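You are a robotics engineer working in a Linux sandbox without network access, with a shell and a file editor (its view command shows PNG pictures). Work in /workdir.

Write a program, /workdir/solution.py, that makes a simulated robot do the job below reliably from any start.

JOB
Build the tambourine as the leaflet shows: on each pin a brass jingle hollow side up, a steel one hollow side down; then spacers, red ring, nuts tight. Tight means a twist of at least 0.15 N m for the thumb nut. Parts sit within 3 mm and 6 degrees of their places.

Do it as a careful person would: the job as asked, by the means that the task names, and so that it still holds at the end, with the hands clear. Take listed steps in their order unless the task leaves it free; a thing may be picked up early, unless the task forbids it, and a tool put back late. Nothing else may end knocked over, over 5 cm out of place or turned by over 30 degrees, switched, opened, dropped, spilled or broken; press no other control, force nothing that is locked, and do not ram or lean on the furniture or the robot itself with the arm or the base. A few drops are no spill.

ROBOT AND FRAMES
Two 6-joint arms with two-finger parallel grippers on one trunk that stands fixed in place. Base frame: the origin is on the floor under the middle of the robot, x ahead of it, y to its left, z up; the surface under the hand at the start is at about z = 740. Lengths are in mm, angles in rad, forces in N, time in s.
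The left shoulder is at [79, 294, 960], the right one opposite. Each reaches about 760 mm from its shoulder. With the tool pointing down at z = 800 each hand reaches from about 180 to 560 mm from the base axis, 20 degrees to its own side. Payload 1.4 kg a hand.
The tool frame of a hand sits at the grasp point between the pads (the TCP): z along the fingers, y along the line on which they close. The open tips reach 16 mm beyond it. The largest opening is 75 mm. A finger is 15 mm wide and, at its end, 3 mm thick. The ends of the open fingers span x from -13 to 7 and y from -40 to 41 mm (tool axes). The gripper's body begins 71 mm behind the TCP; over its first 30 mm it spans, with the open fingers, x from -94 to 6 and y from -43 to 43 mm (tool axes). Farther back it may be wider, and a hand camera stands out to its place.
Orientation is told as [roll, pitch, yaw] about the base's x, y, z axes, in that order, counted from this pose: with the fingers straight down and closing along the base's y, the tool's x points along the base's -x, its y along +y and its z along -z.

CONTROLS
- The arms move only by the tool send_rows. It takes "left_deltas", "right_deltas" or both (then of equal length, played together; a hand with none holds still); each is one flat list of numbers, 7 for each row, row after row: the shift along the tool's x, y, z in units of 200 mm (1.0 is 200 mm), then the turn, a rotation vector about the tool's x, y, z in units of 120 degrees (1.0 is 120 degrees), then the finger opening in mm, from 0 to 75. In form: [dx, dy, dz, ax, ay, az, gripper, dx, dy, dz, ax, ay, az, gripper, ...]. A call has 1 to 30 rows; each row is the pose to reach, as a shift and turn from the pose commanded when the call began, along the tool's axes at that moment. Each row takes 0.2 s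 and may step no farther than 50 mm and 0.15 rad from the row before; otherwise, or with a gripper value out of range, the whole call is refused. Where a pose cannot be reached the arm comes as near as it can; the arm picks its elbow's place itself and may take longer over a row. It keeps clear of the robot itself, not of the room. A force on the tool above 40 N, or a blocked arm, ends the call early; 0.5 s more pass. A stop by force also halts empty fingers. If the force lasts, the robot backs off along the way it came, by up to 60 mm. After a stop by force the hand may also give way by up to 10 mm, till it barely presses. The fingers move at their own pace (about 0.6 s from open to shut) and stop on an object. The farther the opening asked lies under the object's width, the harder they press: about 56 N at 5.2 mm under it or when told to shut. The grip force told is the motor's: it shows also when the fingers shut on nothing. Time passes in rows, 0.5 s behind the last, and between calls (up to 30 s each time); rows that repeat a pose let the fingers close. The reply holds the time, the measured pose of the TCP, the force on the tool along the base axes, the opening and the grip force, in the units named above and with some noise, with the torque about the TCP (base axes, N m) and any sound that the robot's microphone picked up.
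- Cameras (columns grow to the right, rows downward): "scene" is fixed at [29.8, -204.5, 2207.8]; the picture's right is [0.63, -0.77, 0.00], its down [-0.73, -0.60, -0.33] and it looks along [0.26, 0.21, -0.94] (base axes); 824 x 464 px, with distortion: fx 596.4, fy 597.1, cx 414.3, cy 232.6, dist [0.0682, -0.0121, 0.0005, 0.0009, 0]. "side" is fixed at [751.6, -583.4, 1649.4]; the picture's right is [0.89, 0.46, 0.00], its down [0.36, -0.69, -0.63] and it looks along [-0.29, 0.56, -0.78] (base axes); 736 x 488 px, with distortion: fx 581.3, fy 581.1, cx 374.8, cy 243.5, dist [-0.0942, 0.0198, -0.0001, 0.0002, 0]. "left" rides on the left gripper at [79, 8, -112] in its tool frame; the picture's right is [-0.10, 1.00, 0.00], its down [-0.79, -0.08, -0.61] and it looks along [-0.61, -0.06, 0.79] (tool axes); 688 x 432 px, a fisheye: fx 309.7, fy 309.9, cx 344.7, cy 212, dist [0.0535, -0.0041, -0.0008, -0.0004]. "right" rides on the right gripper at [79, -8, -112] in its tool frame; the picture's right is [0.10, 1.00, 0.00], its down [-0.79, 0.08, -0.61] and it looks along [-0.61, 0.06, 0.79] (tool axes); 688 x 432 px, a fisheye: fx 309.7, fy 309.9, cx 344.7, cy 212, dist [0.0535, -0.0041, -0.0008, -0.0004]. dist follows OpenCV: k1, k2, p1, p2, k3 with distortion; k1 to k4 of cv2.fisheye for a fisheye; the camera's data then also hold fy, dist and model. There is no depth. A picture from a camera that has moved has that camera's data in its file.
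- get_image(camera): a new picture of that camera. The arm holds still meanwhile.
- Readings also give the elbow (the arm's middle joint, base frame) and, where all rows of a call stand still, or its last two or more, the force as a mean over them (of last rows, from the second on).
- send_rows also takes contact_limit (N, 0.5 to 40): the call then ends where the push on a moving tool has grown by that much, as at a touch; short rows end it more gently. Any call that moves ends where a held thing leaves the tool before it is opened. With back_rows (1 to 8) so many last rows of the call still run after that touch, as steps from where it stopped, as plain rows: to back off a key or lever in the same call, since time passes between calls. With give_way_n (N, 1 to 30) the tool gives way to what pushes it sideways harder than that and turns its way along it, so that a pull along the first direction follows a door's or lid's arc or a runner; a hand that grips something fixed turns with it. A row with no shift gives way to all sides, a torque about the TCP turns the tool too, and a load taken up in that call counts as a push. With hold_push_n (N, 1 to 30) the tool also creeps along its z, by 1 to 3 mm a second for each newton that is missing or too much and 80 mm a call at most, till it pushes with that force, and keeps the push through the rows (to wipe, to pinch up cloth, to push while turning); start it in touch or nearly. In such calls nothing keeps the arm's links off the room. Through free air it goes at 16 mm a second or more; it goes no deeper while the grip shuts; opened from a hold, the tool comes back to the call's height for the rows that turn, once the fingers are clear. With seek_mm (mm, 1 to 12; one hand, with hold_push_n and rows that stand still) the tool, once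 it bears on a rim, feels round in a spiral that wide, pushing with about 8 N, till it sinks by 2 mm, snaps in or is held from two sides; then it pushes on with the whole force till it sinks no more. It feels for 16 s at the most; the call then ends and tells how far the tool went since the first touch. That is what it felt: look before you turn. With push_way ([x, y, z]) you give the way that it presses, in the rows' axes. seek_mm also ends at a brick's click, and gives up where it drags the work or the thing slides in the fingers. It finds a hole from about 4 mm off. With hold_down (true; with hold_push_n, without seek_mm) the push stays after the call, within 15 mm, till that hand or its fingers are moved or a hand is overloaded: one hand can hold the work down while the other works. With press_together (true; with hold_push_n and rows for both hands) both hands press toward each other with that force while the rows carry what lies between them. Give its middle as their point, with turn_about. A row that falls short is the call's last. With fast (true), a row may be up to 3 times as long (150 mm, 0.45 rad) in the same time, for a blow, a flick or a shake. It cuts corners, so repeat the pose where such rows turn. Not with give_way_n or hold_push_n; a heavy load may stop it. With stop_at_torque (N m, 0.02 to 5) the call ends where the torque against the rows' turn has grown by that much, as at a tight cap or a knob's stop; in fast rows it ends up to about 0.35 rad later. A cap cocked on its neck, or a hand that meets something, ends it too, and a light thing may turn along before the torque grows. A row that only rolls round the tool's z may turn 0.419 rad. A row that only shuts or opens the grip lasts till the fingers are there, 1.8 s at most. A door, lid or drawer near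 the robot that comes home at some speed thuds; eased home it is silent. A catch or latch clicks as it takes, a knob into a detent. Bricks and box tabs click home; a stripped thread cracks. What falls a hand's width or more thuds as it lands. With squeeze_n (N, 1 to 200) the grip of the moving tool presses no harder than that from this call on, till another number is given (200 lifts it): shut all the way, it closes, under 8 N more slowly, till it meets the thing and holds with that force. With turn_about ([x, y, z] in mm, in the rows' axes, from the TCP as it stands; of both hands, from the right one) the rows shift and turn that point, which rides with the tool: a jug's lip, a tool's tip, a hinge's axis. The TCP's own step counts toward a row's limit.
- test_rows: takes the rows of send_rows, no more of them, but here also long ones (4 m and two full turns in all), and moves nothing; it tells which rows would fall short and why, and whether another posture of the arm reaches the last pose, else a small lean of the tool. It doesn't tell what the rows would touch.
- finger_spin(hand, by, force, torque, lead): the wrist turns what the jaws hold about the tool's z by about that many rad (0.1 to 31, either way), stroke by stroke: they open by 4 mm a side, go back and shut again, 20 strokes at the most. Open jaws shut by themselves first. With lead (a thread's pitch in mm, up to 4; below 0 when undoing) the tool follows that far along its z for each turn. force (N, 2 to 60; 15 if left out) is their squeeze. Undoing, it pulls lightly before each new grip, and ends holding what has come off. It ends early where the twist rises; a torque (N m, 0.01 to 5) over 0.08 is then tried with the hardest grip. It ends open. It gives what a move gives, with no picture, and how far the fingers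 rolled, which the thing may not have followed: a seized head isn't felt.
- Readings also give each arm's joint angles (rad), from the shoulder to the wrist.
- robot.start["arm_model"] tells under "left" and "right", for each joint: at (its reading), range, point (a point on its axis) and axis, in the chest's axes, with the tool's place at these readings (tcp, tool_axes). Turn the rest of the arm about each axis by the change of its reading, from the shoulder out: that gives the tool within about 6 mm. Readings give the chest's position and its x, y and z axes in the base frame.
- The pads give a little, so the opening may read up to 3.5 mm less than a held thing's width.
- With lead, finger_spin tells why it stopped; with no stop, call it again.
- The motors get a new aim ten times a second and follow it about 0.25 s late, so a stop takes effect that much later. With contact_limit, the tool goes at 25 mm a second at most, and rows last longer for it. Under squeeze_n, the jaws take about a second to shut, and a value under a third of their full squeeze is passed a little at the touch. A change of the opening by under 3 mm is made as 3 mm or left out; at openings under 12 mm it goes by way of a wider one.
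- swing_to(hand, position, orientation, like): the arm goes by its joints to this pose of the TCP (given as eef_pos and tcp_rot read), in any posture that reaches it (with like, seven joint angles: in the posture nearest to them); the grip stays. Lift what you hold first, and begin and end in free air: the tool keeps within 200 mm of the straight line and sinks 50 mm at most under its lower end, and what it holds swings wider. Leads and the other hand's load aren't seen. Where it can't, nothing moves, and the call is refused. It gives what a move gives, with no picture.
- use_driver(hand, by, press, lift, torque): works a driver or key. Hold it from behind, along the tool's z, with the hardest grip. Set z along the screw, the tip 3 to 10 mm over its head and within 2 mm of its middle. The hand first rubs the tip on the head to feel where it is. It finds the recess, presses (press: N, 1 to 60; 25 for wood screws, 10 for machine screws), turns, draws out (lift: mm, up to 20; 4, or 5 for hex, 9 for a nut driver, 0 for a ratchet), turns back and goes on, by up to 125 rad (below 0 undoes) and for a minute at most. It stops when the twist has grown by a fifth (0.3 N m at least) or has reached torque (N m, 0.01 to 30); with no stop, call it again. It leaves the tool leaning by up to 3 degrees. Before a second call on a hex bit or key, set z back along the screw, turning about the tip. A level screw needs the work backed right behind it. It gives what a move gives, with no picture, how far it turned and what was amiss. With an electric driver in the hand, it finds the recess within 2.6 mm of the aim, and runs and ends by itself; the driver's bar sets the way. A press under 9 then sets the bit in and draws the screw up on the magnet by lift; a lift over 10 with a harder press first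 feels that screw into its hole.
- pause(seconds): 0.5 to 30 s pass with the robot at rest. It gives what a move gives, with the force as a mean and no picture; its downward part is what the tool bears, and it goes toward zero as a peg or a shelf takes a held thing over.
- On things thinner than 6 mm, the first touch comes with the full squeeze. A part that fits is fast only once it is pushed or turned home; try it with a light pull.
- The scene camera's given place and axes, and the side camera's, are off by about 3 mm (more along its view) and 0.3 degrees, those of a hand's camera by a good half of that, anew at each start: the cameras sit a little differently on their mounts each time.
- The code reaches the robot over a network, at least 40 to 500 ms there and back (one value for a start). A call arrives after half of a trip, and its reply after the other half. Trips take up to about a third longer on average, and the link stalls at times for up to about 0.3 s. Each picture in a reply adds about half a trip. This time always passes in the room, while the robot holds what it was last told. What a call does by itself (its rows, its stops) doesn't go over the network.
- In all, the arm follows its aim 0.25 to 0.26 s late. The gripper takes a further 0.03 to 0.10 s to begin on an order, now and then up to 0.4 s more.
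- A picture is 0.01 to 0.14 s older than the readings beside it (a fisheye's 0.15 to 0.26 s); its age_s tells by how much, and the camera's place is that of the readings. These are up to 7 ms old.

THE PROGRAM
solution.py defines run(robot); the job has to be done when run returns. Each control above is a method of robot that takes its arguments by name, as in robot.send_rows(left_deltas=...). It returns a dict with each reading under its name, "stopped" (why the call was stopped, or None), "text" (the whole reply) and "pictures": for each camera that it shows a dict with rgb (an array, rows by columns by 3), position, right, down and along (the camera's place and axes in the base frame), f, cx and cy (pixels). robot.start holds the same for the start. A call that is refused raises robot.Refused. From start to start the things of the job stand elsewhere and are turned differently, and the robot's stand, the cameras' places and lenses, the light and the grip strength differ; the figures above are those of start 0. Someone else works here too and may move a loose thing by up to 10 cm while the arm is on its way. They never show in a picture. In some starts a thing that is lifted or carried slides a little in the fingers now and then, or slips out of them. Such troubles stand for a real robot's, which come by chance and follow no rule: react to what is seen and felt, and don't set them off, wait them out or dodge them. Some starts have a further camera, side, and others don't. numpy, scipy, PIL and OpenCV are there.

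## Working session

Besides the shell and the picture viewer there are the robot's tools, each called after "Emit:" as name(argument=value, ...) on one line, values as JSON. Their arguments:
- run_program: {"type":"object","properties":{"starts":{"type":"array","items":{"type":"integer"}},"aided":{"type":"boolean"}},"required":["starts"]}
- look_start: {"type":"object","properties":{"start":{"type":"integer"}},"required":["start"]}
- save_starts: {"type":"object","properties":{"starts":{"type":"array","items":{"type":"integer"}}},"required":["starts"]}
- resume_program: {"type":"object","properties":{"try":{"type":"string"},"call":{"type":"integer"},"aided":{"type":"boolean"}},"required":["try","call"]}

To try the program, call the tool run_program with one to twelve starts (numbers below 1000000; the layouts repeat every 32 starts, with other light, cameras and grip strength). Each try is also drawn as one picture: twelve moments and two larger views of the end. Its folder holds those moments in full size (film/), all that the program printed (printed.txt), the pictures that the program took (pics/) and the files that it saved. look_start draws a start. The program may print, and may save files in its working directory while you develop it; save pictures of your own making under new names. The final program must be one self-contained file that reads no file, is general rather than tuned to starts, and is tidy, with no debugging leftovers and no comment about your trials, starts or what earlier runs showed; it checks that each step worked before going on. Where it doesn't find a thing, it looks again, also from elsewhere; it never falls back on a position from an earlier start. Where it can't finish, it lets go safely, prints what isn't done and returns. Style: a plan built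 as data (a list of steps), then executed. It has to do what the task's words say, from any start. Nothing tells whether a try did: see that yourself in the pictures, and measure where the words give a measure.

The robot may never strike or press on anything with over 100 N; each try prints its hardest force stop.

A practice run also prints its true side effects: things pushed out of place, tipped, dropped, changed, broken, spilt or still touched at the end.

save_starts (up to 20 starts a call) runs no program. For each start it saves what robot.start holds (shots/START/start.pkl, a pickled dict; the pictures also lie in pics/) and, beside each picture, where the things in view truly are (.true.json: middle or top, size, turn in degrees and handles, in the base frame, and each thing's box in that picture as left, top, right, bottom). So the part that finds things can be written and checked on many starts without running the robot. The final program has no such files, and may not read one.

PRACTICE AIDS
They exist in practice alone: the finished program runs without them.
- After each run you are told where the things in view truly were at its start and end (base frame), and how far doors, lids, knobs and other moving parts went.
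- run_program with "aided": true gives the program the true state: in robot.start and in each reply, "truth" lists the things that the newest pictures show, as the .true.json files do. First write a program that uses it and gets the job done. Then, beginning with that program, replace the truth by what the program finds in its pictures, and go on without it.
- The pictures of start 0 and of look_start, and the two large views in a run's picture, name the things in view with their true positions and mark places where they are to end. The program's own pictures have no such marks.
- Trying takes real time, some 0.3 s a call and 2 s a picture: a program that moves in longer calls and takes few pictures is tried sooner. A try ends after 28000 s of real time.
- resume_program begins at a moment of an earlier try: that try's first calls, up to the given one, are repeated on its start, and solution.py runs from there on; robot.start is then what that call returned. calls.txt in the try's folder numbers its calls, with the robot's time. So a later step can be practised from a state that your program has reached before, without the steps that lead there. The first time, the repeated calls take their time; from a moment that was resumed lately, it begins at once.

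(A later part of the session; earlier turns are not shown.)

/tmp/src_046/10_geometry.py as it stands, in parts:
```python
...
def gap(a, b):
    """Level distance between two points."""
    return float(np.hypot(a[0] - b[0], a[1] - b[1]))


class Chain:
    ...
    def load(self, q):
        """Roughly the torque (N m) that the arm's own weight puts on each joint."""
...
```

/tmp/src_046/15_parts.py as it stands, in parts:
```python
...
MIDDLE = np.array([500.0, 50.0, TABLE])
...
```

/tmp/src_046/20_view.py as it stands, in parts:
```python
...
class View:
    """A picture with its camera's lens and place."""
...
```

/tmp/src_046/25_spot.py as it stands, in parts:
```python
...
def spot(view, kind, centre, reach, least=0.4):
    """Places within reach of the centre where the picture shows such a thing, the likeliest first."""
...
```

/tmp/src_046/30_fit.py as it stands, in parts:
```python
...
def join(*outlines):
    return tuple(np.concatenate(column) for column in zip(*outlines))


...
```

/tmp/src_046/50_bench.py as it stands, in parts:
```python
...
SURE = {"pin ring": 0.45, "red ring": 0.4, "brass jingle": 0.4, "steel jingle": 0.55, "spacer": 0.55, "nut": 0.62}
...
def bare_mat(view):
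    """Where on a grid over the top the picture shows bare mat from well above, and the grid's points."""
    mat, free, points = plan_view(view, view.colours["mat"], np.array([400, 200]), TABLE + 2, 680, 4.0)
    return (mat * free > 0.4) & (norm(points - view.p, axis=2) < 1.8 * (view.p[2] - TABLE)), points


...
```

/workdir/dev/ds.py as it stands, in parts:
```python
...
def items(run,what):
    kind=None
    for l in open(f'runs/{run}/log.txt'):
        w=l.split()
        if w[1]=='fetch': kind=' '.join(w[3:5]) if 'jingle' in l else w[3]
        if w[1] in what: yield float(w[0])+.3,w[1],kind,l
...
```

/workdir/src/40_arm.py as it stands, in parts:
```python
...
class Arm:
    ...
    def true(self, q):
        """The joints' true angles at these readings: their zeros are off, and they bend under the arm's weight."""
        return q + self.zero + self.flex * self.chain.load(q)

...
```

Emit:
run_program(starts=[68,69,72,78,80,83,87,92,93,154,86,77])

```text
start 68: the program ran to its end; ended at 2563 s after 1485 calls; force stops 0; side effects: none; picture: runs/046_start68/film.png
truly, at the start (base frame, mm): pin ring middle [522.0, 24.0, 763.0], turned -92.0 degrees; top ring middle [572.0, 277.0, 745.0], turned -81.0 degrees; brass jingle middle [342.0, -173.0, 761.0], turned -92.0 degrees; steel jingle middle [498.0, -178.0, 761.0], turned -92.0 degrees; brass jingle middle [340.0, -251.0, 761.0], turned -92.0 degrees; steel jingle middle [496.0, -256.0, 761.0], turned -92.0 degrees; brass jingle middle [337.0, -329.0, 761.0], turned -92.0 degrees; steel jingle middle [493.0, -334.0, 761.0], turned -92.0 degrees; brass jingle middle [420.0, -175.0, 761.0], turned -92.0 degrees; steel jingle middle [576.0, -180.0, 761.0], turned -92.0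 degrees; brass jingle middle [418.0, -253.0, 761.0], turned -92.0 degrees; steel jingle middle [574.0, -258.0, 761.0], turned -92.0 degrees; brass jingle middle [415.0, -331.0, 761.0], turned -92.0 degrees; steel jingle middle [571.0, -336.0, 761.0], turned -92.0 degrees; spacer middle [364.0, 61.0, 748.0], turned -10.0 degrees; spacer middle [348.0, -51.0, 748.0], turned 53.0 degrees
truly, at the end (base frame, mm): pin ring middle [337.0, 48.0, 763.0], turned -78.0 degrees; top ring middle [337.0, 49.0, 773.0], turned -78.0 degrees; brass jingle middle [250.0, 60.0, 755.0], turned -30.0 degrees; steel jingle middle [250.0, 60.0, 760.0], turned -30.0 degrees; steel jingle middle [333.0, 136.0, 760.0], turned -141.0 degrees; brass jingle middle [390.0, 117.0, 755.0], turned -143.0 degrees; steel jingle middle [390.0, 117.0, 760.0], turned -148.0 degrees; brass jingle middle [413.0, 8.0, 755.0], turned -2.0 degrees; steel jingle middle [413.0, 8.0, 760.0], turned -2.0 degrees; brass jingle middle [369.0, -32.0, 755.0], turned -139.0 degrees; steel jingle middle [369.0, -33.0, 760.0], turned 7.0 degrees; brass jingle middle [262.0, 2.0, 755.0], turned -125.0 degrees; steel jingle middle [262.0, 2.0, 760.0], turned 26.0 degrees; spacer middle [422.0, 66.0, 760.0], turned -88.0 degrees; spacer middle [278.0, 114.0, 760.0], turned 47.0 degrees; spacer middle [310.0, -35.0, 760.0], turned 7.0 degrees
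screw a nut tight on stud 0: the nut on stud 0 does not get tight
screw a nut tight on stud 0: the nut on stud 0 does not get tight
screw a nut tight on stud 0: the left hand cannot reach [441.  51. 802.]
screw a nut tight on stud 0: the left hand stopped: stopped in row 14 (left hand): the arm was blocked; the commanded pose is now the measured one

start 69: the program ran to its end; ended at 2047 s after 873 calls; force stops 0; side effects: none; picture: runs/046_start69/film.png
truly, at the start (base frame, mm): pin ring middle [586.0, -29.0, 763.0], turned -89.0 degrees; top ring middle [578.0, 245.0, 745.0], turned -95.0 degrees; brass jingle middle [386.0, -254.0, 761.0], turned -76.0 degrees; steel jingle middle [537.0, -215.0, 761.0], turned -76.0 degrees; brass jingle middle [406.0, -329.0, 761.0], turned -76.0 degrees; steel jingle middle [557.0, -290.0, 761.0], turned -76.0 degrees; brass jingle middle [425.0, -405.0, 761.0], turned -76.0 degrees; steel jingle middle [576.0, -366.0, 761.0], turned -76.0 degrees; brass jingle middle [462.0, -234.0, 761.0], turned -76.0 degrees; steel jingle middle [613.0, -195.0, 761.0], turned -76.0 degrees; brass jingle middle [481.0, -310.0, 761.0], turned -76.0 degrees; steel jingle middle [632.0, -271.0, 761.0], turned -76.0 degrees; brass jingle middle [501.0, -385.0, 761.0], turned -76.0 degrees; steel jingle middle [652.0, -346.0, 761.0], turned -76.0 degrees; spacer middle [431.0, 304.0, 748.0], turned -47.0 degrees; spacer middle [270.0, 252.0, 748.0], turned 117.0 degrees
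truly, at the end (base frame, mm): pin ring middle [338.0, 46.0, 763.0], turned -90.0 degrees; top ring middle [338.0, 46.0, 773.0], turned -90.0 degrees; brass jingle middle [406.0, 101.0, 755.0], turned -80.0 degrees; steel jingle middle [406.0, 102.0, 760.0], turned -93.0 degrees; brass jingle middle [354.0, 132.0, 755.0], turned 46.0 degrees; steel jingle middle [354.0, 132.0, 760.0], turned 20.0 degrees; brass jingle middle [256.0, 75.0, 755.0], turned 44.0 degrees; steel jingle middle [256.0, 75.0, 760.0], turned 44.0 degrees; brass jingle middle [256.0, 16.0, 755.0], turned 15.0 degrees; steel jingle middle [256.0, 15.0, 760.0], turned 3.0 degrees; brass jingle middle [353.0, -41.0, 755.0], turned 71.0 degrees; steel jingle middle [353.0, -41.0, 760.0], turned 57.0 degrees; brass jingle middle [405.0, -11.0, 755.0], turned 27.0 degrees; steel jingle middle [406.0, -11.0, 760.0], turned 26.0 degrees; spacer middle [295.0, 122.0, 760.0], turned -153.0 degrees; spacer middle [426.0, 46.0, 760.0], turned 23.0 degrees

start 72: the program ran to its end; ended at 1928 s after 832 calls; force stops 0; side effects: none; picture: runs/046_start72/film.png
truly, at the start (base frame, mm): pin ring middle [431.0, 73.0, 763.0], turned 94.0 degrees; top ring middle [616.0, 331.0, 745.0], turned -174.0 degrees; brass jingle middle [425.0, -223.0, 761.0], turned -75.0 degrees; steel jingle middle [575.0, -182.0, 761.0], turned -75.0 degrees; brass jingle middle [445.0, -298.0, 761.0], turned -75.0 degrees; steel jingle middle [596.0, -257.0, 761.0], turned -75.0 degrees; brass jingle middle [466.0, -373.0, 761.0], turned -75.0 degrees; steel jingle middle [616.0, -332.0, 761.0], turned -75.0 degrees; brass jingle middle [500.0, -202.0, 761.0], turned -75.0 degrees; steel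 jingle middle [651.0, -161.0, 761.0], turned -75.0 degrees; brass jingle middle [521.0, -277.0, 761.0], turned -75.0 degrees; steel jingle middle [671.0, -236.0, 761.0], turned -75.0 degrees; brass jingle middle [541.0, -353.0, 761.0], turned -75.0 degrees; steel jingle middle [692.0, -312.0, 761.0], turned -75.0 degrees; spacer middle [476.0, 409.0, 748.0], turned 72.0 degrees; spacer middle [394.0, 515.0, 748.0], turned -122.0 degrees
truly, at the end (base frame, mm): pin ring middle [348.0, 42.0, 763.0], turned 43.0 degrees; top ring middle [348.0, 42.0, 773.0], turned 163.0 degrees; brass jingle middle [401.0, 111.0, 755.0], turned 17.0 degrees; steel jingle middle [401.0, 111.0, 760.0], turned 17.0 degrees; brass jingle middle [344.0, 129.0, 755.0], turned -118.0 degrees; steel jingle middle [343.0, 129.0, 760.0], turned -96.0 degrees; brass jingle middle [261.0, 52.0, 755.0], turned -110.0 degrees; steel jingle middle [261.0, 52.0, 760.0], turned 62.0 degrees; brass jingle middle [274.0, -7.0, 755.0], turned -112.0 degrees; steel jingle middle [274.0, -7.0, 760.0], turned 24.0 degrees; brass jingle middle [382.0, -40.0, 755.0], turned -159.0 degrees; steel jingle middle [382.0, -39.0, 760.0], turned 51.0 degrees; brass jingle middle [427.0, 1.0, 755.0], turned 134.0 degrees; steel jingle middle [426.0, 2.0, 760.0], turned 41.0 degrees; spacer middle [289.0, 106.0, 760.0], turned -82.0 degrees; spacer middle [434.0, 61.0, 760.0], turned 91.0 degrees

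start 78: the program ran to its end; ended at 1923 s after 852 calls; force stops 0; side effects: none; picture: runs/046_start78/film.png
truly, at the start (base frame, mm): pin ring middle [515.0, 80.0, 763.0], turned -91.0 degrees; top ring middle [639.0, 376.0, 745.0], turned 159.0 degrees; brass jingle middle [395.0, -74.0, 761.0], turned -99.0 degrees; steel jingle middle [549.0, -98.0, 761.0], turned -99.0 degrees; brass jingle middle [383.0, -151.0, 761.0], turned -99.0 degrees; steel jingle middle [537.0, -175.0, 761.0], turned -99.0 degrees; brass jingle middle [371.0, -229.0, 761.0], turned -99.0 degrees; steel jingle middle [525.0, -252.0, 761.0], turned -99.0 degrees; brass jingle middle [472.0, -86.0, 761.0], turned -99.0 degrees; steel jingle middle [626.0, -110.0, 761.0], turned -99.0 degrees; brass jingle middle [460.0, -163.0, 761.0], turned -99.0 degrees; steel jingle middle [614.0, -187.0, 761.0], turned -99.0 degrees; brass jingle middle [448.0, -240.0, 761.0], turned -99.0 degrees; steel jingle middle [602.0, -264.0, 761.0], turned -99.0 degrees; spacer middle [640.0, 209.0, 748.0], turned 25.0 degrees; spacer middle [499.0, 218.0, 748.0], turned -28.0 degrees
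truly, at the end (base frame, mm): pin ring middle [341.0, 91.0, 763.0], turned -84.0 degrees; top ring middle [341.0, 91.0, 773.0], turned -84.0 degrees; brass jingle middle [402.0, 154.0, 755.0], turned 128.0 degrees; steel jingle middle [256.0, 112.0, 760.0], turned 35.0 degrees; brass jingle middle [256.0, 112.0, 755.0], turned -22.0 degrees; steel jingle middle [347.0, 178.0, 760.0], turned -18.0 degrees; brass jingle middle [347.0, 178.0, 755.0], turned -97.0 degrees; steel jingle middle [402.0, 155.0, 760.0], turned -101.0 degrees; brass jingle middle [413.0, 42.0, 755.0], turned 121.0 degrees; steel jingle middle [413.0, 41.0, 760.0], turned -21.0 degrees; brass jingle middle [365.0, 6.0, 755.0], turned 27.0 degrees; steel jingle middle [365.0, 6.0, 760.0], turned 27.0 degrees; brass jingle middle [262.0, 53.0, 755.0], turned -148.0 degrees; steel jingle middle [262.0, 52.0, 760.0], turned -4.0 degrees; spacer middle [306.0, 11.0, 760.0], turned 35.0 degrees; spacer middle [429.0, 100.0, 760.0], turned -131.0 degrees
find the pin ring: the pin ring is not where it was seen
find the pin ring: the pin ring is not where it was seen
move the pin ring within reach of both hands: the nut is not where it was seen

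start 80: the program ran to its end; ended at 1935 s after 810 calls; force stops 0; side effects: none; picture: runs/046_start80/film.png
truly, at the start (base frame, mm): pin ring middle [640.0, 138.0, 763.0], turned -73.0 degrees; top ring middle [648.0, 388.0, 745.0], turned -89.0 degrees; brass jingle middle [401.0, -74.0, 761.0], turned -90.0 degrees; steel jingle middle [557.0, -74.0, 761.0], turned -90.0 degrees; brass jingle middle [401.0, -152.0, 761.0], turned -90.0 degrees; steel jingle middle [557.0, -152.0, 761.0], turned -90.0 degrees; brass jingle middle [401.0, -230.0, 761.0], turned -90.0 degrees; steel jingle middle [557.0, -230.0, 761.0], turned -90.0 degrees; brass jingle middle [479.0, -74.0, 761.0], turned -90.0 degrees; steel jingle middle [635.0, -73.0, 761.0], turned -90.0 degrees; brass jingle middle [479.0, -152.0, 761.0], turned -90.0 degrees; steel jingle middle [635.0, -151.0, 761.0], turned -90.0 degrees; brass jingle middle [479.0, -230.0, 761.0], turned -90.0 degrees; steel jingle middle [635.0, -229.0, 761.0], turned -90.0 degrees; spacer middle [298.0, 271.0, 748.0], turned -51.0 degrees; spacer middle [451.0, 179.0, 748.0], turned 175.0 degrees
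truly, at the end (base frame, mm): pin ring middle [336.0, 85.0, 763.0], turned -82.0 degrees; top ring middle [336.0, 86.0, 773.0], turned 38.0 degrees; brass jingle middle [394.0, 151.0, 755.0], turned 145.0 degrees; steel jingle middle [250.0, 103.0, 760.0], turned 3.0 degrees; brass jingle middle [249.0, 103.0, 755.0], turned -62.0 degrees; steel jingle middle [339.0, 173.0, 760.0], turned -99.0 degrees; brass jingle middle [339.0, 173.0, 755.0], turned -87.0 degrees; steel jingle middle [394.0, 151.0, 760.0], turned 1.0 degrees; brass jingle middle [410.0, 39.0, 755.0], turned -81.0 degrees; steel jingle middle [410.0, 39.0, 760.0], turned 22.0 degrees; brass jingle middle [363.0, 1.0, 755.0], turned 42.0 degrees; steel jingle middle [363.0, 2.0, 760.0], turned 34.0 degrees; brass jingle middle [258.0, 44.0, 755.0], turned -149.0 degrees; steel jingle middle [258.0, 44.0, 760.0], turned -4.0 degrees; spacer middle [423.0, 98.0, 760.0], turned -168.0 degrees; spacer middle [303.0, 3.0, 760.0], turned -147.0 degrees

start 83: the program ran to its end; ended at 1917 s after 904 calls; force stops 0; side effects: none; picture: runs/046_start83/film.png
truly, at the start (base frame, mm): pin ring middle [503.0, 117.0, 763.0], turned 4.0 degrees; top ring middle [706.0, 409.0, 745.0], turned 74.0 degrees; brass jingle middle [425.0, -96.0, 761.0], turned -88.0 degrees; steel jingle middle [581.0, -91.0, 761.0], turned -88.0 degrees; brass jingle middle [427.0, -173.0, 761.0], turned -88.0 degrees; steel jingle middle [583.0, -169.0, 761.0], turned -88.0 degrees; brass jingle middle [430.0, -251.0, 761.0], turned -88.0 degrees; steel jingle middle [586.0, -247.0, 761.0], turned -88.0 degrees; brass jingle middle [503.0, -93.0, 761.0], turned -88.0 degrees; steel jingle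 middle [659.0, -88.0, 761.0], turned -88.0 degrees; brass jingle middle [505.0, -171.0, 761.0], turned -88.0 degrees; steel jingle middle [661.0, -166.0, 761.0], turned -88.0 degrees; brass jingle middle [508.0, -249.0, 761.0], turned -88.0 degrees; steel jingle middle [664.0, -244.0, 761.0], turned -88.0 degrees; spacer middle [661.0, 22.0, 748.0], turned -147.0 degrees; spacer middle [343.0, 207.0, 748.0], turned -63.0 degrees
truly, at the end (base frame, mm): pin ring middle [347.0, 44.0, 763.0], turned 35.0 degrees; top ring middle [347.0, 45.0, 773.0], turned 35.0 degrees; brass jingle middle [262.0, 66.0, 755.0], turned -108.0 degrees; steel jingle middle [262.0, 66.0, 760.0], turned 23.0 degrees; brass jingle middle [354.0, 132.0, 755.0], turned -163.0 degrees; steel jingle middle [354.0, 132.0, 760.0], turned -130.0 degrees; brass jingle middle [409.0, 108.0, 755.0], turned 95.0 degrees; steel jingle middle [408.0, 107.0, 760.0], turned 15.0 degrees; steel jingle middle [419.0, -5.0, 760.0], turned -8.0 degrees; brass jingle middle [371.0, -40.0, 755.0], turned -163.0 degrees; steel jingle middle [371.0, -41.0, 760.0], turned 29.0 degrees; brass jingle middle [268.0, 6.0, 755.0], turned -136.0 degrees; steel jingle middle [268.0, 6.0, 760.0], turned 8.0 degrees; spacer middle [310.0, -35.0, 760.0], turned -72.0 degrees; spacer middle [435.0, 53.0, 760.0], turned -173.0 degrees; spacer middle [297.0, 116.0, 760.0], turned -85.0 degrees
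put a brass jingle on pin 1: the right hand stopped: stopped in row 23 (right hand): the held thing left the tool; the commanded pose is now the measured one
put a spacer on stud 6: the spacer is not where it was seen

start 87: the program ran to its end; ended at 1923 s after 967 calls; force stops 0; side effects: none; picture: runs/046_start87/film.png
truly, at the start (base frame, mm): pin ring middle [442.0, -28.0, 763.0], turned 103.0 degrees; top ring middle [617.0, 248.0, 745.0], turned -91.0 degrees; brass jingle middle [394.0, -208.0, 761.0], turned -90.0 degrees; steel jingle middle [550.0, -208.0, 761.0], turned -90.0 degrees; brass jingle middle [394.0, -286.0, 761.0], turned -90.0 degrees; steel jingle middle [550.0, -286.0, 761.0], turned -90.0 degrees; brass jingle middle [394.0, -364.0, 761.0], turned -90.0 degrees; steel jingle middle [550.0, -364.0, 761.0], turned -90.0 degrees; brass jingle middle [472.0, -208.0, 761.0], turned -90.0 degrees; steel jingle middle [628.0, -208.0, 761.0], turned -90.0 degrees; brass jingle middle [472.0, -286.0, 761.0], turned -90.0 degrees; steel jingle middle [628.0, -286.0, 761.0], turned -90.0 degrees; brass jingle middle [472.0, -364.0, 761.0], turned -90.0 degrees; steel jingle middle [628.0, -364.0, 761.0], turned -90.0 degrees; spacer middle [421.0, 191.0, 748.0], turned 90.0 degrees; spacer middle [466.0, 151.0, 748.0], turned -151.0 degrees
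truly, at the end (base frame, mm): pin ring middle [356.0, 39.0, 763.0], turned 42.0 degrees; top ring middle [356.0, 40.0, 773.0], turned 42.0 degrees; brass jingle middle [270.0, 51.0, 755.0], turned 6.0 degrees; steel jingle middle [270.0, 51.0, 760.0], turned 103.0 degrees; brass jingle middle [411.0, 108.0, 755.0], turned -113.0 degrees; steel jingle middle [411.0, 108.0, 760.0], turned 24.0 degrees; brass jingle middle [354.0, 127.0, 755.0], turned -123.0 degrees; steel jingle middle [354.0, 127.0, 760.0], turned 138.0 degrees; brass jingle middle [433.0, -3.0, 755.0], turned -5.0 degrees; steel jingle middle [433.0, -2.0, 760.0], turned 9.0 degrees; brass jingle middle [281.0, -8.0, 755.0], turned -117.0 degrees; steel jingle middle [281.0, -7.0, 760.0], turned 21.0 degrees; brass jingle middle [388.0, -42.0, 755.0], turned -146.0 degrees; steel jingle middle [388.0, -43.0, 760.0], turned 25.0 degrees; spacer middle [443.0, 57.0, 760.0], turned 16.0 degrees; spacer middle [329.0, -44.0, 760.0], turned -104.0 degrees

start 92: the program ran to its end; ended at 2164 s after 974 calls; force stops 0; side effects: none; picture: runs/046_start92/film.png
truly, at the start (base frame, mm): pin ring middle [450.0, 118.0, 763.0], turned -90.0 degrees; top ring middle [605.0, 392.0, 745.0], turned 2.0 degrees; brass jingle middle [423.0, -121.0, 761.0], turned -70.0 degrees; steel jingle middle [569.0, -68.0, 761.0], turned -70.0 degrees; brass jingle middle [449.0, -194.0, 761.0], turned -70.0 degrees; steel jingle middle [596.0, -142.0, 761.0], turned -70.0 degrees; brass jingle middle [475.0, -268.0, 761.0], turned -70.0 degrees; steel jingle middle [622.0, -215.0, 761.0], turned -70.0 degrees; brass jingle middle [496.0, -95.0, 761.0], turned -70.0 degrees; steel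 jingle middle [643.0, -42.0, 761.0], turned -70.0 degrees; brass jingle middle [522.0, -168.0, 761.0], turned -70.0 degrees; steel jingle middle [669.0, -116.0, 761.0], turned -70.0 degrees; brass jingle middle [548.0, -242.0, 761.0], turned -70.0 degrees; steel jingle middle [695.0, -189.0, 761.0], turned -70.0 degrees; spacer middle [659.0, 220.0, 748.0], turned -109.0 degrees; spacer middle [607.0, 131.0, 748.0], turned -130.0 degrees
truly, at the end (base frame, mm): pin ring middle [345.0, 31.0, 763.0], turned -84.0 degrees; top ring middle [345.0, 31.0, 773.0], turned -84.0 degrees; brass jingle middle [351.0, 118.0, 755.0], turned -157.0 degrees; steel jingle middle [351.0, 119.0, 760.0], turned -125.0 degrees; brass jingle middle [406.0, 94.0, 755.0], turned 17.0 degrees; steel jingle middle [406.0, 94.0, 760.0], turned 27.0 degrees; brass jingle middle [260.0, 53.0, 755.0], turned 31.0 degrees; steel jingle middle [260.0, 53.0, 760.0], turned 67.0 degrees; brass jingle middle [369.0, -54.0, 755.0], turned 124.0 degrees; steel jingle middle [369.0, -54.0, 760.0], turned -150.0 degrees; brass jingle middle [266.0, -7.0, 755.0], turned 151.0 degrees; steel jingle middle [266.0, -8.0, 760.0], turned 120.0 degrees; brass jingle middle [418.0, -19.0, 755.0], turned 112.0 degrees; steel jingle middle [418.0, -19.0, 760.0], turned 30.0 degrees; spacer middle [309.0, -49.0, 760.0], turned -84.0 degrees; spacer middle [293.0, 102.0, 760.0], turned 126.0 degrees
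put a steel jingle on pin 5: the steel jingle does not show between the fingers
put a steel jingle on pin 5: the steel jingle is not on post 5

start 93: the program ran to its end; ended at 1725 s after 834 calls; force stops 0; side effects: none; picture: runs/046_start93/film.png
truly, at the start (base frame, mm): pin ring middle [565.0, 192.0, 763.0], turned 94.0 degrees; top ring middle [629.0, 458.0, 745.0], turned -101.0 degrees; brass jingle middle [354.0, 24.0, 761.0], turned -104.0 degrees; steel jingle middle [506.0, -14.0, 761.0], turned -104.0 degrees; brass jingle middle [335.0, -51.0, 761.0], turned -104.0 degrees; steel jingle middle [486.0, -90.0, 761.0], turned -104.0 degrees; brass jingle middle [316.0, -127.0, 761.0], turned -104.0 degrees; steel jingle middle [467.0, -165.0, 761.0], turned -104.0 degrees; brass jingle middle [430.0, 5.0, 761.0], turned -104.0 degrees; steel jingle middle [581.0, -33.0, 761.0], turned -104.0 degrees; brass jingle middle [411.0, -70.0, 761.0], turned -104.0 degrees; steel jingle middle [562.0, -109.0, 761.0], turned -104.0 degrees; brass jingle middle [391.0, -146.0, 761.0], turned -104.0 degrees; steel jingle middle [543.0, -185.0, 761.0], turned -104.0 degrees; spacer middle [485.0, 616.0, 748.0], turned -124.0 degrees; spacer middle [461.0, 576.0, 748.0], turned -96.0 degrees
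truly, at the end (base frame, mm): pin ring middle [357.0, 190.0, 763.0], turned 42.0 degrees; top ring middle [356.0, 190.0, 773.0], turned 42.0 degrees; steel jingle middle [410.0, 260.0, 760.0], turned -147.0 degrees; steel jingle middle [353.0, 278.0, 760.0], turned -144.0 degrees; steel jingle middle [270.0, 201.0, 760.0], turned -23.0 degrees; steel jingle middle [434.0, 149.0, 760.0], turned -47.0 degrees; brass jingle middle [434.0, 150.0, 755.0], turned 10.0 degrees; steel jingle middle [390.0, 108.0, 760.0], turned -10.0 degrees; brass jingle middle [390.0, 108.0, 755.0], turned 26.0 degrees; steel jingle middle [283.0, 143.0, 760.0], turned 158.0 degrees; spacer middle [298.0, 255.0, 760.0], turned 94.0 degrees; spacer middle [330.0, 106.0, 760.0], turned -38.0 degrees; thumb nut middle [298.0, 255.0, 786.0], turned -40.0 degrees; thumb nut middle [482.0, 734.0, 748.0], turned 119.0 degrees; thumb nut middle [443.0, 209.0, 786.0], turned -74.0 degrees
screw a nut tight on stud 6: no loose nut is to be seen
screw a nut tight on stud 6: no loose nut is to be seen
screw a nut tight on stud 6: no loose nut is to be seen
screw a nut tight on stud 6: no loose nut is to be seen
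screw a nut tight on stud 6: no loose nut is to be seen
screw a nut tight on stud 6: no loose nut is to be seen
screw a nut tight on stud 6: no loose nut is to be seen
screw a nut tight on stud 6: no loose nut is to be seen

start 154: the program ran to its end; ended at 2279 s after 1020 calls; force stops 2, the hardest at 40 N; side effects: none; picture: runs/046_start154/film.png
truly, at the start (base frame, mm): pin ring middle [555.0, 143.0, 763.0], turned -87.0 degrees; top ring middle [637.0, 404.0, 745.0], turned 77.0 degrees; brass jingle middle [410.0, -26.0, 761.0], turned -95.0 degrees; steel jingle middle [566.0, -39.0, 761.0], turned -95.0 degrees; brass jingle middle [404.0, -104.0, 761.0], turned -95.0 degrees; steel jingle middle [559.0, -117.0, 761.0], turned -95.0 degrees; brass jingle middle [398.0, -182.0, 761.0], turned -95.0 degrees; steel jingle middle [553.0, -195.0, 761.0], turned -95.0 degrees; brass jingle middle [488.0, -33.0, 761.0], turned -95.0 degrees; steel jingle middle [644.0, -46.0, 761.0], turned -95.0 degrees; brass jingle middle [482.0, -111.0, 761.0], turned -95.0 degrees; steel jingle middle [637.0, -123.0, 761.0], turned -95.0 degrees; brass jingle middle [475.0, -188.0, 761.0], turned -95.0 degrees; steel jingle middle [631.0, -201.0, 761.0], turned -95.0 degrees; spacer middle [404.0, 472.0, 748.0], turned 127.0 degrees; spacer middle [714.0, 203.0, 748.0], turned -44.0 degrees
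truly, at the end (base frame, mm): pin ring middle [331.0, 119.0, 763.0], turned -81.0 degrees; top ring middle [331.0, 120.0, 773.0], turned 39.0 degrees; brass jingle middle [388.0, 186.0, 755.0], turned -64.0 degrees; steel jingle middle [245.0, 137.0, 760.0], turned 25.0 degrees; brass jingle middle [333.0, 207.0, 755.0], turned -165.0 degrees; steel jingle middle [332.0, 207.0, 760.0], turned -105.0 degrees; brass jingle middle [244.0, 136.0, 755.0], turned -12.0 degrees; steel jingle middle [388.0, 186.0, 760.0], turned -13.0 degrees; brass jingle middle [406.0, 74.0, 755.0], turned -90.0 degrees; steel jingle middle [406.0, 74.0, 760.0], turned 62.0 degrees; brass jingle middle [359.0, 36.0, 755.0], turned 22.0 degrees; steel jingle middle [359.0, 36.0, 760.0], turned 28.0 degrees; brass jingle middle [253.0, 76.0, 755.0], turned -136.0 degrees; steel jingle middle [253.0, 76.0, 760.0], turned 12.0 degrees; spacer middle [417.0, 133.0, 760.0], turned -15.0 degrees; spacer middle [299.0, 38.0, 760.0], turned -4.0 degrees
move the pin ring within reach of both hands: the nut is not where it was seen
put a steel jingle on pin 8: the fingers missed the steel jingle
put a steel jingle on pin 8: the fingers missed the steel jingle
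put a spacer on stud 6: the spacer is not where it was seen
screw a nut tight on stud 6: no nut shows on stud 6
screw a nut tight on stud 6: the left hand stopped: stopped in row 6 (left hand): the held thing left the tool; the commanded pose is now the measured one
screw a nut tight on stud 6: the left hand is held up on its way to [248.  80. 757.]
screw a nut tight on stud 6: the left hand stopped: stopped in row 10 (left hand): the force on the tool passed its limit at 40 N (the readings are from after the stop); the commanded pose is now the measured one
screw a nut tight on stud 6: the right hand is held up on its way to [317.  34. 762.]
screw a nut tight on stud 6: the right hand is held up on its way to [327.  36. 759.]
screw a nut tight on stud 6: the right hand is held up on its way to [302.  50. 757.]
screw a nut tight on stud 6: the left hand stopped: stopped in row 10 (left hand): the force on the tool passed its limit at 40 N (the readings are from after the stop); the commanded pose is now the measured one

start 86: the program ran to its end; ended at 1724 s after 816 calls; force stops 0; side effects: none; picture: runs/046_start86/film.png
truly, at the start (base frame, mm): pin ring middle [656.0, -38.0, 763.0], turned 89.0 degrees; top ring middle [556.0, 187.0, 745.0], turned -95.0 degrees; brass jingle middle [414.0, -239.0, 761.0], turned -91.0 degrees; steel jingle middle [570.0, -241.0, 761.0], turned -91.0 degrees; brass jingle middle [413.0, -317.0, 761.0], turned -91.0 degrees; steel jingle middle [569.0, -319.0, 761.0], turned -91.0 degrees; brass jingle middle [412.0, -395.0, 761.0], turned -91.0 degrees; steel jingle middle [568.0, -397.0, 761.0], turned -91.0 degrees; brass jingle middle [492.0, -240.0, 761.0], turned -91.0 degrees; steel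 jingle middle [648.0, -241.0, 761.0], turned -91.0 degrees; brass jingle middle [491.0, -318.0, 761.0], turned -91.0 degrees; steel jingle middle [647.0, -319.0, 761.0], turned -91.0 degrees; brass jingle middle [490.0, -396.0, 761.0], turned -91.0 degrees; steel jingle middle [646.0, -397.0, 761.0], turned -91.0 degrees; spacer middle [504.0, 48.0, 748.0], turned 29.0 degrees; spacer middle [527.0, 356.0, 748.0], turned -61.0 degrees
truly, at the end (base frame, mm): pin ring middle [332.0, 53.0, 763.0], turned 43.0 degrees; top ring middle [332.0, 53.0, 773.0], turned -77.0 degrees; brass jingle middle [245.0, 63.0, 755.0], turned -5.0 degrees; steel jingle middle [328.0, 140.0, 760.0], turned -123.0 degrees; brass jingle middle [385.0, 123.0, 755.0], turned 6.0 degrees; steel jingle middle [385.0, 124.0, 760.0], turned 14.0 degrees; brass jingle middle [327.0, 140.0, 755.0], turned -116.0 degrees; steel jingle middle [245.0, 63.0, 760.0], turned 21.0 degrees; brass jingle middle [366.0, -28.0, 755.0], turned -149.0 degrees; steel jingle middle [366.0, -28.0, 760.0], turned 8.0 degrees; brass jingle middle [258.0, 4.0, 755.0], turned 24.0 degrees; steel jingle middle [259.0, 5.0, 760.0], turned 27.0 degrees; brass jingle middle [411.0, 13.0, 755.0], turned 31.0 degrees; steel jingle middle [411.0, 13.0, 760.0], turned 31.0 degrees; spacer middle [307.0, -31.0, 760.0], turned 94.0 degrees; spacer middle [272.0, 117.0, 760.0], turned -101.0 degrees
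move the pin ring within reach of both hands: the left hand is held up on its way to [417.  85. 764.]

start 77: the program ran to its end; ended at 1928 s after 890 calls; force stops 0; side effects: none; picture: runs/046_start77/film.png
truly, at the start (base frame, mm): pin ring middle [528.0, 131.0, 763.0], turned -171.0 degrees; top ring middle [649.0, 597.0, 745.0], turned 164.0 degrees; brass jingle middle [352.0, -30.0, 761.0], turned -92.0 degrees; steel jingle middle [508.0, -34.0, 761.0], turned -92.0 degrees; brass jingle middle [349.0, -108.0, 761.0], turned -92.0 degrees; steel jingle middle [505.0, -112.0, 761.0], turned -92.0 degrees; brass jingle middle [347.0, -186.0, 761.0], turned -92.0 degrees; steel jingle middle [503.0, -190.0, 761.0], turned -92.0 degrees; brass jingle middle [430.0, -32.0, 761.0], turned -92.0 degrees; steel jingle middle [585.0, -37.0, 761.0], turned -92.0 degrees; brass jingle middle [427.0, -110.0, 761.0], turned -92.0 degrees; steel jingle middle [583.0, -115.0, 761.0], turned -92.0 degrees; brass jingle middle [425.0, -188.0, 761.0], turned -92.0 degrees; steel jingle middle [581.0, -193.0, 761.0], turned -92.0 degrees; spacer middle [475.0, 316.0, 748.0], turned 19.0 degrees; spacer middle [523.0, 399.0, 748.0], turned 144.0 degrees
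truly, at the end (base frame, mm): pin ring middle [350.0, 146.0, 763.0], turned 164.0 degrees; top ring middle [350.0, 147.0, 773.0], turned 164.0 degrees; steel jingle middle [401.0, 218.0, 760.0], turned -130.0 degrees; steel jingle middle [262.0, 155.0, 760.0], turned 144.0 degrees; brass jingle middle [262.0, 155.0, 755.0], turned -154.0 degrees; steel jingle middle [344.0, 233.0, 760.0], turned -86.0 degrees; brass jingle middle [429.0, 108.0, 755.0], turned 110.0 degrees; steel jingle middle [429.0, 107.0, 760.0], turned -3.0 degrees; brass jingle middle [385.0, 65.0, 755.0], turned 31.0 degrees; steel jingle middle [385.0, 65.0, 760.0], turned 39.0 degrees; brass jingle middle [276.0, 97.0, 755.0], turned -119.0 degrees; steel jingle middle [276.0, 97.0, 760.0], turned 2.0 degrees; spacer middle [435.0, 167.0, 760.0], turned -86.0 degrees; spacer middle [289.0, 210.0, 760.0], turned -38.0 degrees; spacer middle [325.0, 62.0, 760.0], turned -158.0 degrees; thumb nut middle [289.0, 210.0, 786.0], turned 87.0 degrees
move the pin ring within reach of both hands: the nut is not where it was seen
```

```bash
cd /workdir; for d in runs/046*; do echo "== $d $(tail -1 $d/log.txt | cut -c1-60)"; python - $d <<'E'
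import sys,re
L=open(sys.argv[1]+'/log.txt').read().split('\n'); out=[]; cur=None
for l in L:
    m=re.search(r'STEP (screw a nut tight on stud \d|try the nut on stud \d again) (\d)',l)
    if m: cur=dict(n=m.group(1)[:3]+m.group(1).split('stud ')[1][0]+'/'+m.group(2),tw=[],h=None,s=0); out.append(cur)
    if cur:
        m=re.search(r'twist (\S+)',l)
        if m: cur['tw'].append(float(m.group(1)))
        m=re.search(r'   nut \S+ \d+ \[([^\]]*)\]',l)
        if m: cur['h']=m.group(1).split()[-1]
        cur['s']+='stroke' in l
print('  '+' | '.join(f"{c['n']} s{c['s']} h{c['h']} {c['tw'][-2:]}" for c in out))
E
done
```

```text
== runs/046_start154 2279 GAVE UP 23
  scr0/0 s11 h47.2 [0.28, 0.4] | scr3/0 s11 h47.7 [0.35, 0.35] | scr6/0 s2 h55.8 [] | scr6/1 s0 hNone [] | scr6/2 s0 hNone [] | scr6/3 s0 hNone [] | scr6/4 s0 hNone [] | scr6/5 s0 hNone [] | scr6/6 s0 hNone [] | scr6/7 s0 hNone []
== runs/046_start68 2562 DONE
  scr0/0 s12 h51.7 [] | scr0/1 s12 h49.7 [0.07, 0.08] | scr0/2 s12 h48.1 [0.11, 0.21] | scr0/3 s0 hNone [] | scr0/4 s1 h48. [0.35, 0.36] | scr3/0 s11 h47.5 [0.34, 0.38] | scr6/0 s12 h47.4 [0.36, 0.42] | try0/0 s0 h46.8 [0.41, 0.44] | try3/0 s0 h46.7 [0.38, 0.29] | try6/0 s0 h47.3 [0.38, 0.48]
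== runs/046_start69 2047 DONE
  scr0/0 s11 h47.4 [0.33, 0.42] | scr3/0 s11 h46.9 [0.33, 0.39] | scr6/0 s11 h49.2 [0.34, 0.38] | try0/0 s0 h47.2 [0.41, 0.45] | try3/0 s0 h46.7 [0.37, 0.43] | try6/0 s0 h48.9 [0.26, 0.46]
== runs/046_start72 1928 DONE
  scr0/0 s11 h47.5 [0.32, 0.38] | scr3/0 s11 h47.3 [0.32, 0.37] | scr6/0 s12 h47.7 [0.33, 0.46] | try0/0 s0 h47.1 [0.35, 0.45] | try3/0 s0 h46.8 [0.33, 0.38] | try6/0 s0 h47.6 [0.41, 0.52]
== runs/046_start77 1928 DONE
  scr0/0 s11 h46.9 [0.34, 0.41] | scr3/0 s11 h47.4 [0.34, 0.44] | scr6/0 s11 h47.6 [0.35, 0.4] | try0/0 s0 h46.6 [0.39, 0.45] | try3/0 s0 h46.8 [0.38, 0.45] | try6/0 s0 h47.2 [0.39, 0.47]
== runs/046_start78 1923 DONE
  scr0/0 s11 h47.5 [0.34, 0.37] | scr3/0 s11 h47.4 [0.36, 0.39] | scr6/0 s11 h48.6 [0.37, 0.43] | try0/0 s0 h47.2 [0.38, 0.36] | try3/0 s0 h47.3 [0.37, 0.46] | try6/0 s0 h48.3 [0.3, 0.43]
== runs/046_start80 1934 DONE
  scr0/0 s11 h47.1 [0.33, 0.38] | scr3/0 s11 h47.5 [0.35, 0.42] | scr6/0 s11 h48.1 [0.36, 0.39] | try0/0 s0 h46.9 [0.31, 0.36] | try3/0 s0 h47.1 [0.41, 0.48] | try6/0 s0 h47.8 [0.42, 0.38]
== runs/046_start83 1917 DONE
  scr0/0 s11 h47.5 [0.34, 0.37] | scr3/0 s11 h47.6 [0.34, 0.43] | scr6/0 s11 h48.8 [0.32, 0.36] | try0/0 s0 h47.3 [0.41, 0.45] | try3/0 s0 h47. [0.38, 0.29] | try6/0 s0 h48.2 [0.36, 0.42]
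== runs/046_start86 1724 DONE
  scr0/0 s11 h48.2 [0.36, 0.38] | scr3/0 s11 h47.8 [0.35, 0.37] | scr6/0 s11 h48.9 [0.33, 0.44] | try0/0 s0 h48. [0.29, 0.41] | try3/0 s0 h47.2 [0.38, 0.48] | try6/0 s0 h48.5 [0.42, 0.51]
== runs/046_start87 1923 DONE
  scr0/0 s11 h47.8 [0.35, 0.46] | scr3/0 s11 h46.9 [0.36, 0.44] | scr6/0 s11 h48.4 [0.35, 0.43] | try0/0 s0 h47.5 [0.44, 0.51] | try3/0 s0 h46.8 [0.34, 0.45] | try6/0 s0 h47.9 [0.4, 0.49]
== runs/046_start92 2164 DONE
  scr0/0 s11 h48.3 [0.31, 0.4] | scr3/0 s11 h47.1 [0.31, 0.37] | scr6/0 s11 h49.1 [0.32, 0.39] | try0/0 s0 h48. [0.32, 0.4] | try3/0 s0 h46.9 [0.37, 0.45] | try6/0 s0 h48.6 [0.38, 0.49]
== runs/046_start93 1725 GAVE UP 23
  scr0/0 s11 h47.3 [0.31, 0.41] | scr3/0 s11 h47.4 [0.28, 0.39] | scr6/0 s0 hNone [] | scr6/1 s0 hNone [] | scr6/2 s0 hNone [] | scr6/3 s0 hNone [] | scr6/4 s0 hNone [] | scr6/5 s0 hNone [] | scr6/6 s0 hNone [] | scr6/7 s0 hNone []
```

```bash
cd /workdir; grep -n "overview\|fetch left nut\|fetch left spacer\|  put " runs/046_start93/log.txt | sed "s/'brass jingle.*'spacer'/... spacer/" | cut -c1-260 | head -24; python - <<'E'
import json,glob
for f in glob.glob('shots/29/pics/*.true.json'):
    t=json.load(open(f)); t=t['things'] if isinstance(t,dict) and 'things' in t else t
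    print(f,[(x['name'],x['centre']) for x in t if 'jingle' not in x['name']])
E
```

```text
2:6 overview {'pin ring': [[566.0, 192.0]], 'red ring': [[629.0, 456.0]], ... spacer: [[589.0, 640.0], [462.0, 575.0], [486.0, 615.0]], 'nut': [[324.0, 700.0], [334.0, 586.0]]}
362:691   fetch left spacer [462. 575.] lean 0.0 0.95 75 [-5.4  4.   2. ] None
382:730   fetch left spacer [486. 615.] lean 0.3 1.0 79 [-3.8  2.7  1.6] None
403:775   fetch left spacer [589. 640.] lean 0.66 1.0 79 [-3.   3.3  1.4] None
413:790   put spacer [452. 500. 740.] lean 0.67 0 depth 8.0 heading -0.00
417:807   fetch left spacer [451. 500.] lean 0.0 0.99 78 [1.4 0.6 1.2] None
490:954   fetch left nut [334. 586.] lean 0.0 1.0 92 [ 0.3 -2.6  0.6] None
571:1232   fetch left nut [324. 700.] lean 0.0 1.0 92 [-1.4 -2.8  1.6] None
635:1493 overview {'red ring': [[360.0, 190.0]]}
638:1520 overview {'red ring': [[360.0, 189.0]]}
639:1520 overview {'red ring': [[360.0, 190.0]]}
642:1550 overview {'red ring': [[360.0, 190.0]]}
643:1550 overview {'red ring': [[360.0, 190.0]]}
646:1579 overview {'red ring': [[360.0, 190.0]]}
647:1579 overview {'red ring': [[360.0, 189.0]]}
650:1608 overview {'red ring': [[360.0, 189.0]]}
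651:1608 overview {'red ring': [[360.0, 190.0]]}
654:1637 overview {'red ring': [[360.0, 190.0]]}
655:1637 overview {'red ring': [[360.0, 190.0]]}
658:1666 overview {'red ring': [[360.0, 190.0]]}
659:1666 overview {'red ring': [[360.0, 190.0]]}
662:1695 overview {'red ring': [[360.0, 190.0]]}
663:1695 overview {'red ring': [[360.0, 190.0]]}
shots/29/pics/000_side.true.json [('pin ring', [565.0, 192.0, 763.0]), ('top ring', [629.0, 458.0, 745.0]), ('spacer', [485.0, 616.0, 748.0]), ('spacer', [461.0, 576.0, 748.0])]
shots/29/pics/000_scene.true.json [('pin ring', [565.0, 192.0, 763.0]), ('top ring', [629.0, 458.0, 745.0]), ('spacer', [485.0, 616.0, 748.0]), ('spacer', [461.0, 576.0, 748.0])]
shots/29/pics/000_right.true.json [('pin ring', [565.0, 192.0, 763.0]), ('top ring', [629.0, 458.0, 745.0]), ('spacer', [485.0, 616.0, 748.0]), ('spacer', [461.0, 576.0, 748.0])]
shots/29/pics/000_left.true.json [('pin ring', [565.0, 192.0, 763.0]), ('top ring', [629.0, 458.0, 745.0]), ('spacer', [485.0, 616.0, 748.0]), ('spacer', [461.0, 576.0, 748.0])]
```

View /workdir/runs/046_start93/film.png

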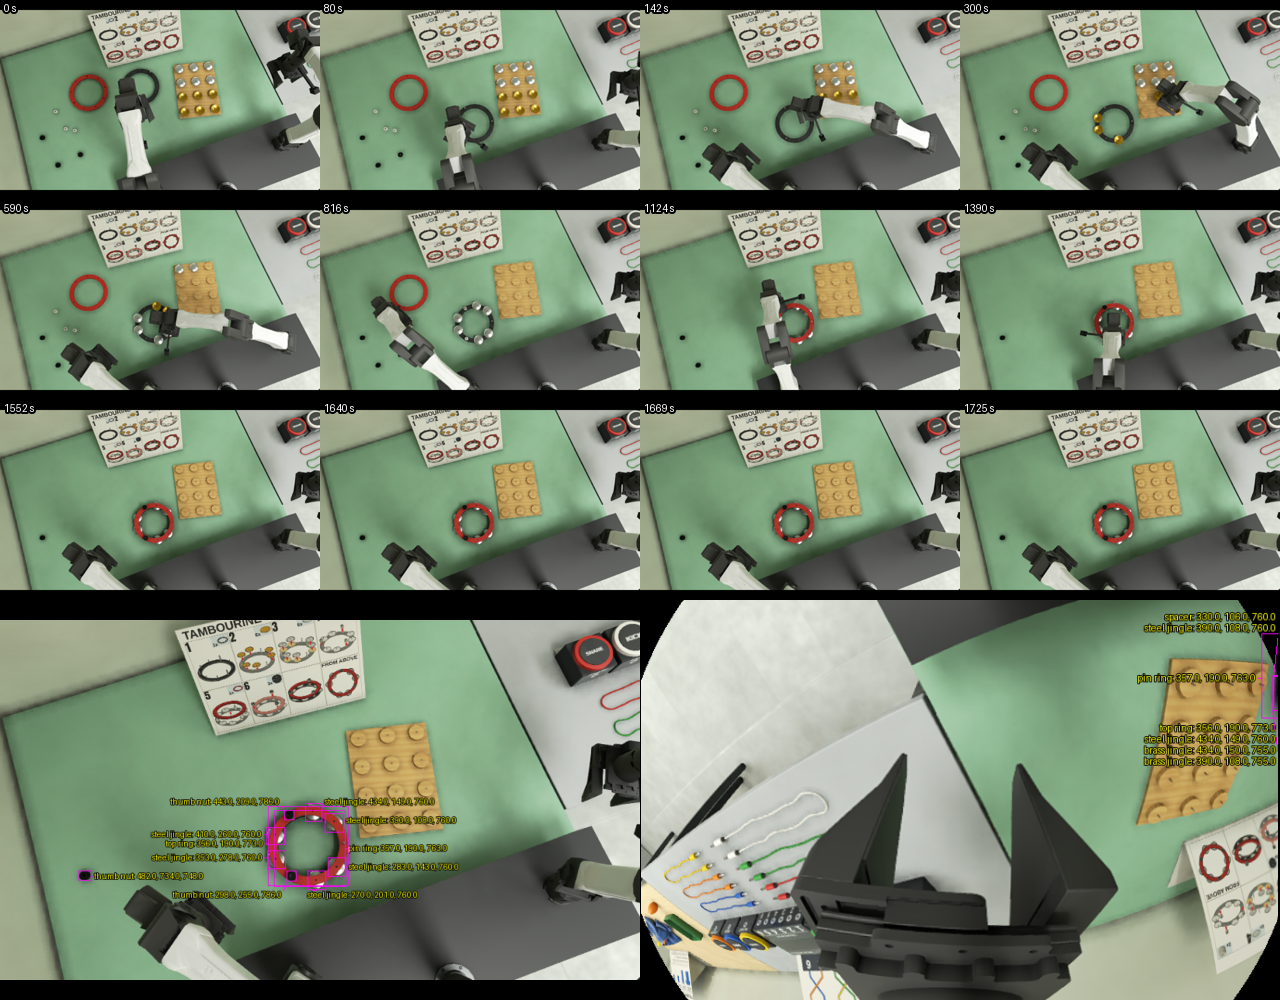

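```bash
cd /workdir; cat > /tmp/t3.py <<'E'
exec(open('/workdir/dev/lib.py').read())
WORKTOP=(140.,900.,950.)
for n in range(32):
    s=pickle.load(open(f'/workdir/shots/{n}/start.pkl','rb')); out={}
    for cam in ('scene','side'):
        if cam not in s['pictures']: continue
        v=View(s['pictures'][cam])
        for kind in('nut','spacer'):
            for p,sc in spot(v,kind,MIDDLE,950.,SURE[kind]):
                L=out.setdefault(kind,[])
                if all(gap(p,q[0])>20 for q in L): L.append((p,sc,cam))
    mat,pts=bare_mat(View(s['pictures']['scene'])); wall=pts[0,mat.sum(0)>25,1].max()
    print(n,'wall',wall,' | '.join(k+' '+' '.join(f"({p[0]:.0f},{p[1]:.0f}){c[1]}{sc:.1f}" for p,sc,c in L) for k,L in sorted(out.items())))
E
python /tmp/t3.py
```

```text
0 wall 740.0 nut (609,585)c1.0 (370,615)c1.0 (246,299)c1.0 (317,324)c0.8 | spacer (570,167)c1.0 (251,352)c0.9 (332,421)i0.9
1 wall 640.0 nut (485,429)c1.0 (318,88)c1.0 (472,485)c0.9 | spacer (417,76)c0.9 (415,19)c0.9 (283,-81)c0.9
2 wall 788.0 nut (540,519)c1.0 (434,419)c1.0 (332,310)i1.0 | spacer (643,120)c1.0 (445,541)c0.9 (301,194)i1.0
3 wall 684.0 nut (406,343)c1.0 (541,177)c1.0 (227,162)c0.7 (457,67)i1.0 | spacer (599,524)c0.9 (483,-60)c0.9 (480,165)i1.0
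4 wall 684.0 nut (514,435)c1.0 (457,445)c1.0 (240,169)c0.7 (363,282)i1.0 | spacer (587,416)c1.0 (356,-51)c0.8 (361,63)i0.9
5 wall 636.0 nut (333,105)c1.0 (531,502)i1.0 (510,409)i1.0 | spacer (438,301)c0.9 (277,250)c0.9 (455,-79)c0.8
6 wall 740.0 nut (392,522)c1.0 (298,271)c0.7 (386,443)c0.7 (327,503)i0.9 (372,428)i0.9 (380,504)i0.9 (393,276)i0.8 (205,-387)i0.7 (589,104)i0.6 | spacer (661,210)c1.0 (733,65)c0.9 (372,235)i1.0
7 wall 696.0 nut (493,331)c1.0 (439,383)c1.0 (247,306)c1.0 | spacer (606,-42)c0.9 (434,457)c0.9 (316,216)c0.9
8 wall 692.0 nut (412,360)c1.0 (335,518)c1.0 (393,260)c1.0 | spacer (473,410)c0.9 (390,516)c0.9 (627,40)c0.9
9 wall 684.0 nut (408,218)c1.0 (503,242)c1.0 (323,317)c1.0 | spacer (283,66)c0.9 (602,272)c0.9 (331,135)c0.8
10 wall 796.0 nut (322,616)c1.0 (291,371)c1.0 (288,276)c0.9 | spacer (504,329)c1.0 (480,502)c1.0
11 wall 636.0 nut (332,-39)c1.0 (271,34)c0.9 (349,82)i1.0 | spacer (452,310)c1.0 (292,156)c0.6 (355,149)i0.8
12 wall 640.0 nut (424,314)c1.0 (628,110)c1.0 (450,165)c1.0 | spacer (629,34)c1.0 (612,-69)c1.0 (402,143)c0.8
13 wall 840.0 nut (441,428)c1.0 (650,313)c1.0 (444,671)c1.0 (167,534)c0.8 | spacer (379,681)c1.0 (524,401)c0.9 (477,317)c0.9
14 wall 732.0 nut (357,311)c0.9 (415,400)i1.0 (426,310)i1.0 | spacer (634,207)c1.0 (495,223)i0.8 (438,568)i0.6
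15 wall 684.0 nut (613,437)c1.0 (320,-7)c1.0 (257,124)c1.0 (450,97)i0.7 | spacer (606,347)c0.9 (625,167)c0.9 (369,508)c0.9
16 wall 792.0 nut (330,578)c1.0 (467,398)c1.0 (316,347)c0.9 | spacer (409,465)c0.8 (453,180)i1.0 (300,272)i1.0
17 wall 684.0 nut (376,329)c1.0 (294,231)c0.9 (359,43)c0.9 (295,312)i1.0 | spacer (336,189)c0.9 (351,86)c0.9 (571,-27)c0.9
18 wall 740.0 nut (436,197)c1.0 (440,423)c1.0 (439,286)c0.9 | spacer (584,561)c1.0 (415,535)c0.9 (414,326)c0.9
19 wall 744.0 nut (476,324)c1.0 (458,267)c1.0 (531,313)c1.0 | spacer (664,27)c0.9 (424,374)c0.8 (343,205)i1.0
20 wall 736.0 nut (443,557)c1.0 (538,508)c1.0 (226,132)c0.8 (295,97)c0.6 (604,93)i0.6 (592,146)i0.6 | spacer (626,597)c1.0 (699,163)c0.9 (281,337)c0.9
21 wall 640.0 nut (424,392)c1.0 (320,154)c1.0 (551,216)c1.0 (148,-11)c0.8 (148,15)c0.8 (535,50)i0.8 (574,70)i0.7 (676,-34)i0.7 (648,-82)i0.7 (676,-5)i0.6 (671,19)i0.6 | spacer (562,133)c1.0 (598,113)c1.0 (408,113)c0.9
22 wall 580.0 nut (380,393)c1.0 (343,227)c1.0 (423,-54)c1.0 (153,2)c0.9 (153,-23)c0.7 (153,26)c0.6 | spacer (401,355)c0.8 (503,41)c0.8 (527,348)c0.8
23 wall 632.0 nut (582,435)c1.0 (247,366)c1.0 (400,290)c1.0 | spacer (463,147)c0.9 (417,188)c0.9 (434,350)c0.9
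24 wall 688.0 nut (483,421)c1.0 (291,321)c0.6 (272,102)i1.0 | spacer (423,290)c1.0 (439,252)c0.9 (363,247)c0.6
25 wall 736.0 nut (364,459)c1.0 (535,283)c1.0 (445,268)c1.0 | spacer (397,232)c0.9 (413,193)c0.9 (585,227)c0.8
26 wall 796.0 nut (723,592)c1.0 (312,506)c1.0 (448,385)c1.0 (310,119)c0.8 | spacer (712,208)c1.0 (401,475)c0.9 (378,88)c0.6
27 wall 744.0 nut (519,552)c1.0 (334,561)c1.0 (418,325)c0.9 (261,84)c0.8 | spacer (648,133)c1.0 (290,421)c0.9 (337,54)c0.6
28 wall 784.0 nut (488,572)c1.0 (397,521)c0.9 (459,260)c0.9 | spacer (666,215)c0.9 (316,306)c0.9 (615,127)c0.8
29 wall 836.0 nut (482,728)c1.0 (336,577)c1.0 (328,689)c0.9 (517,268)i0.8 (483,234)i0.7 (634,147)i0.6 (598,113)i0.6 | spacer (588,635)c1.0 (460,570)c0.9 (485,610)c0.9
30 wall 684.0 nut (600,266)c1.0 (315,341)c1.0 (382,172)c1.0 | spacer (513,560)c1.0 (608,197)c1.0 (364,127)c0.8
31 wall 684.0 nut (644,439)c1.0 (405,361)c1.0 (322,162)c0.9 (144,-179)c0.8 (143,-204)c0.7 (143,306)c0.6 (143,423)c0.6 (143,384)c0.6 | spacer (396,85)c0.9 (381,301)c0.9 (332,425)c0.9
```

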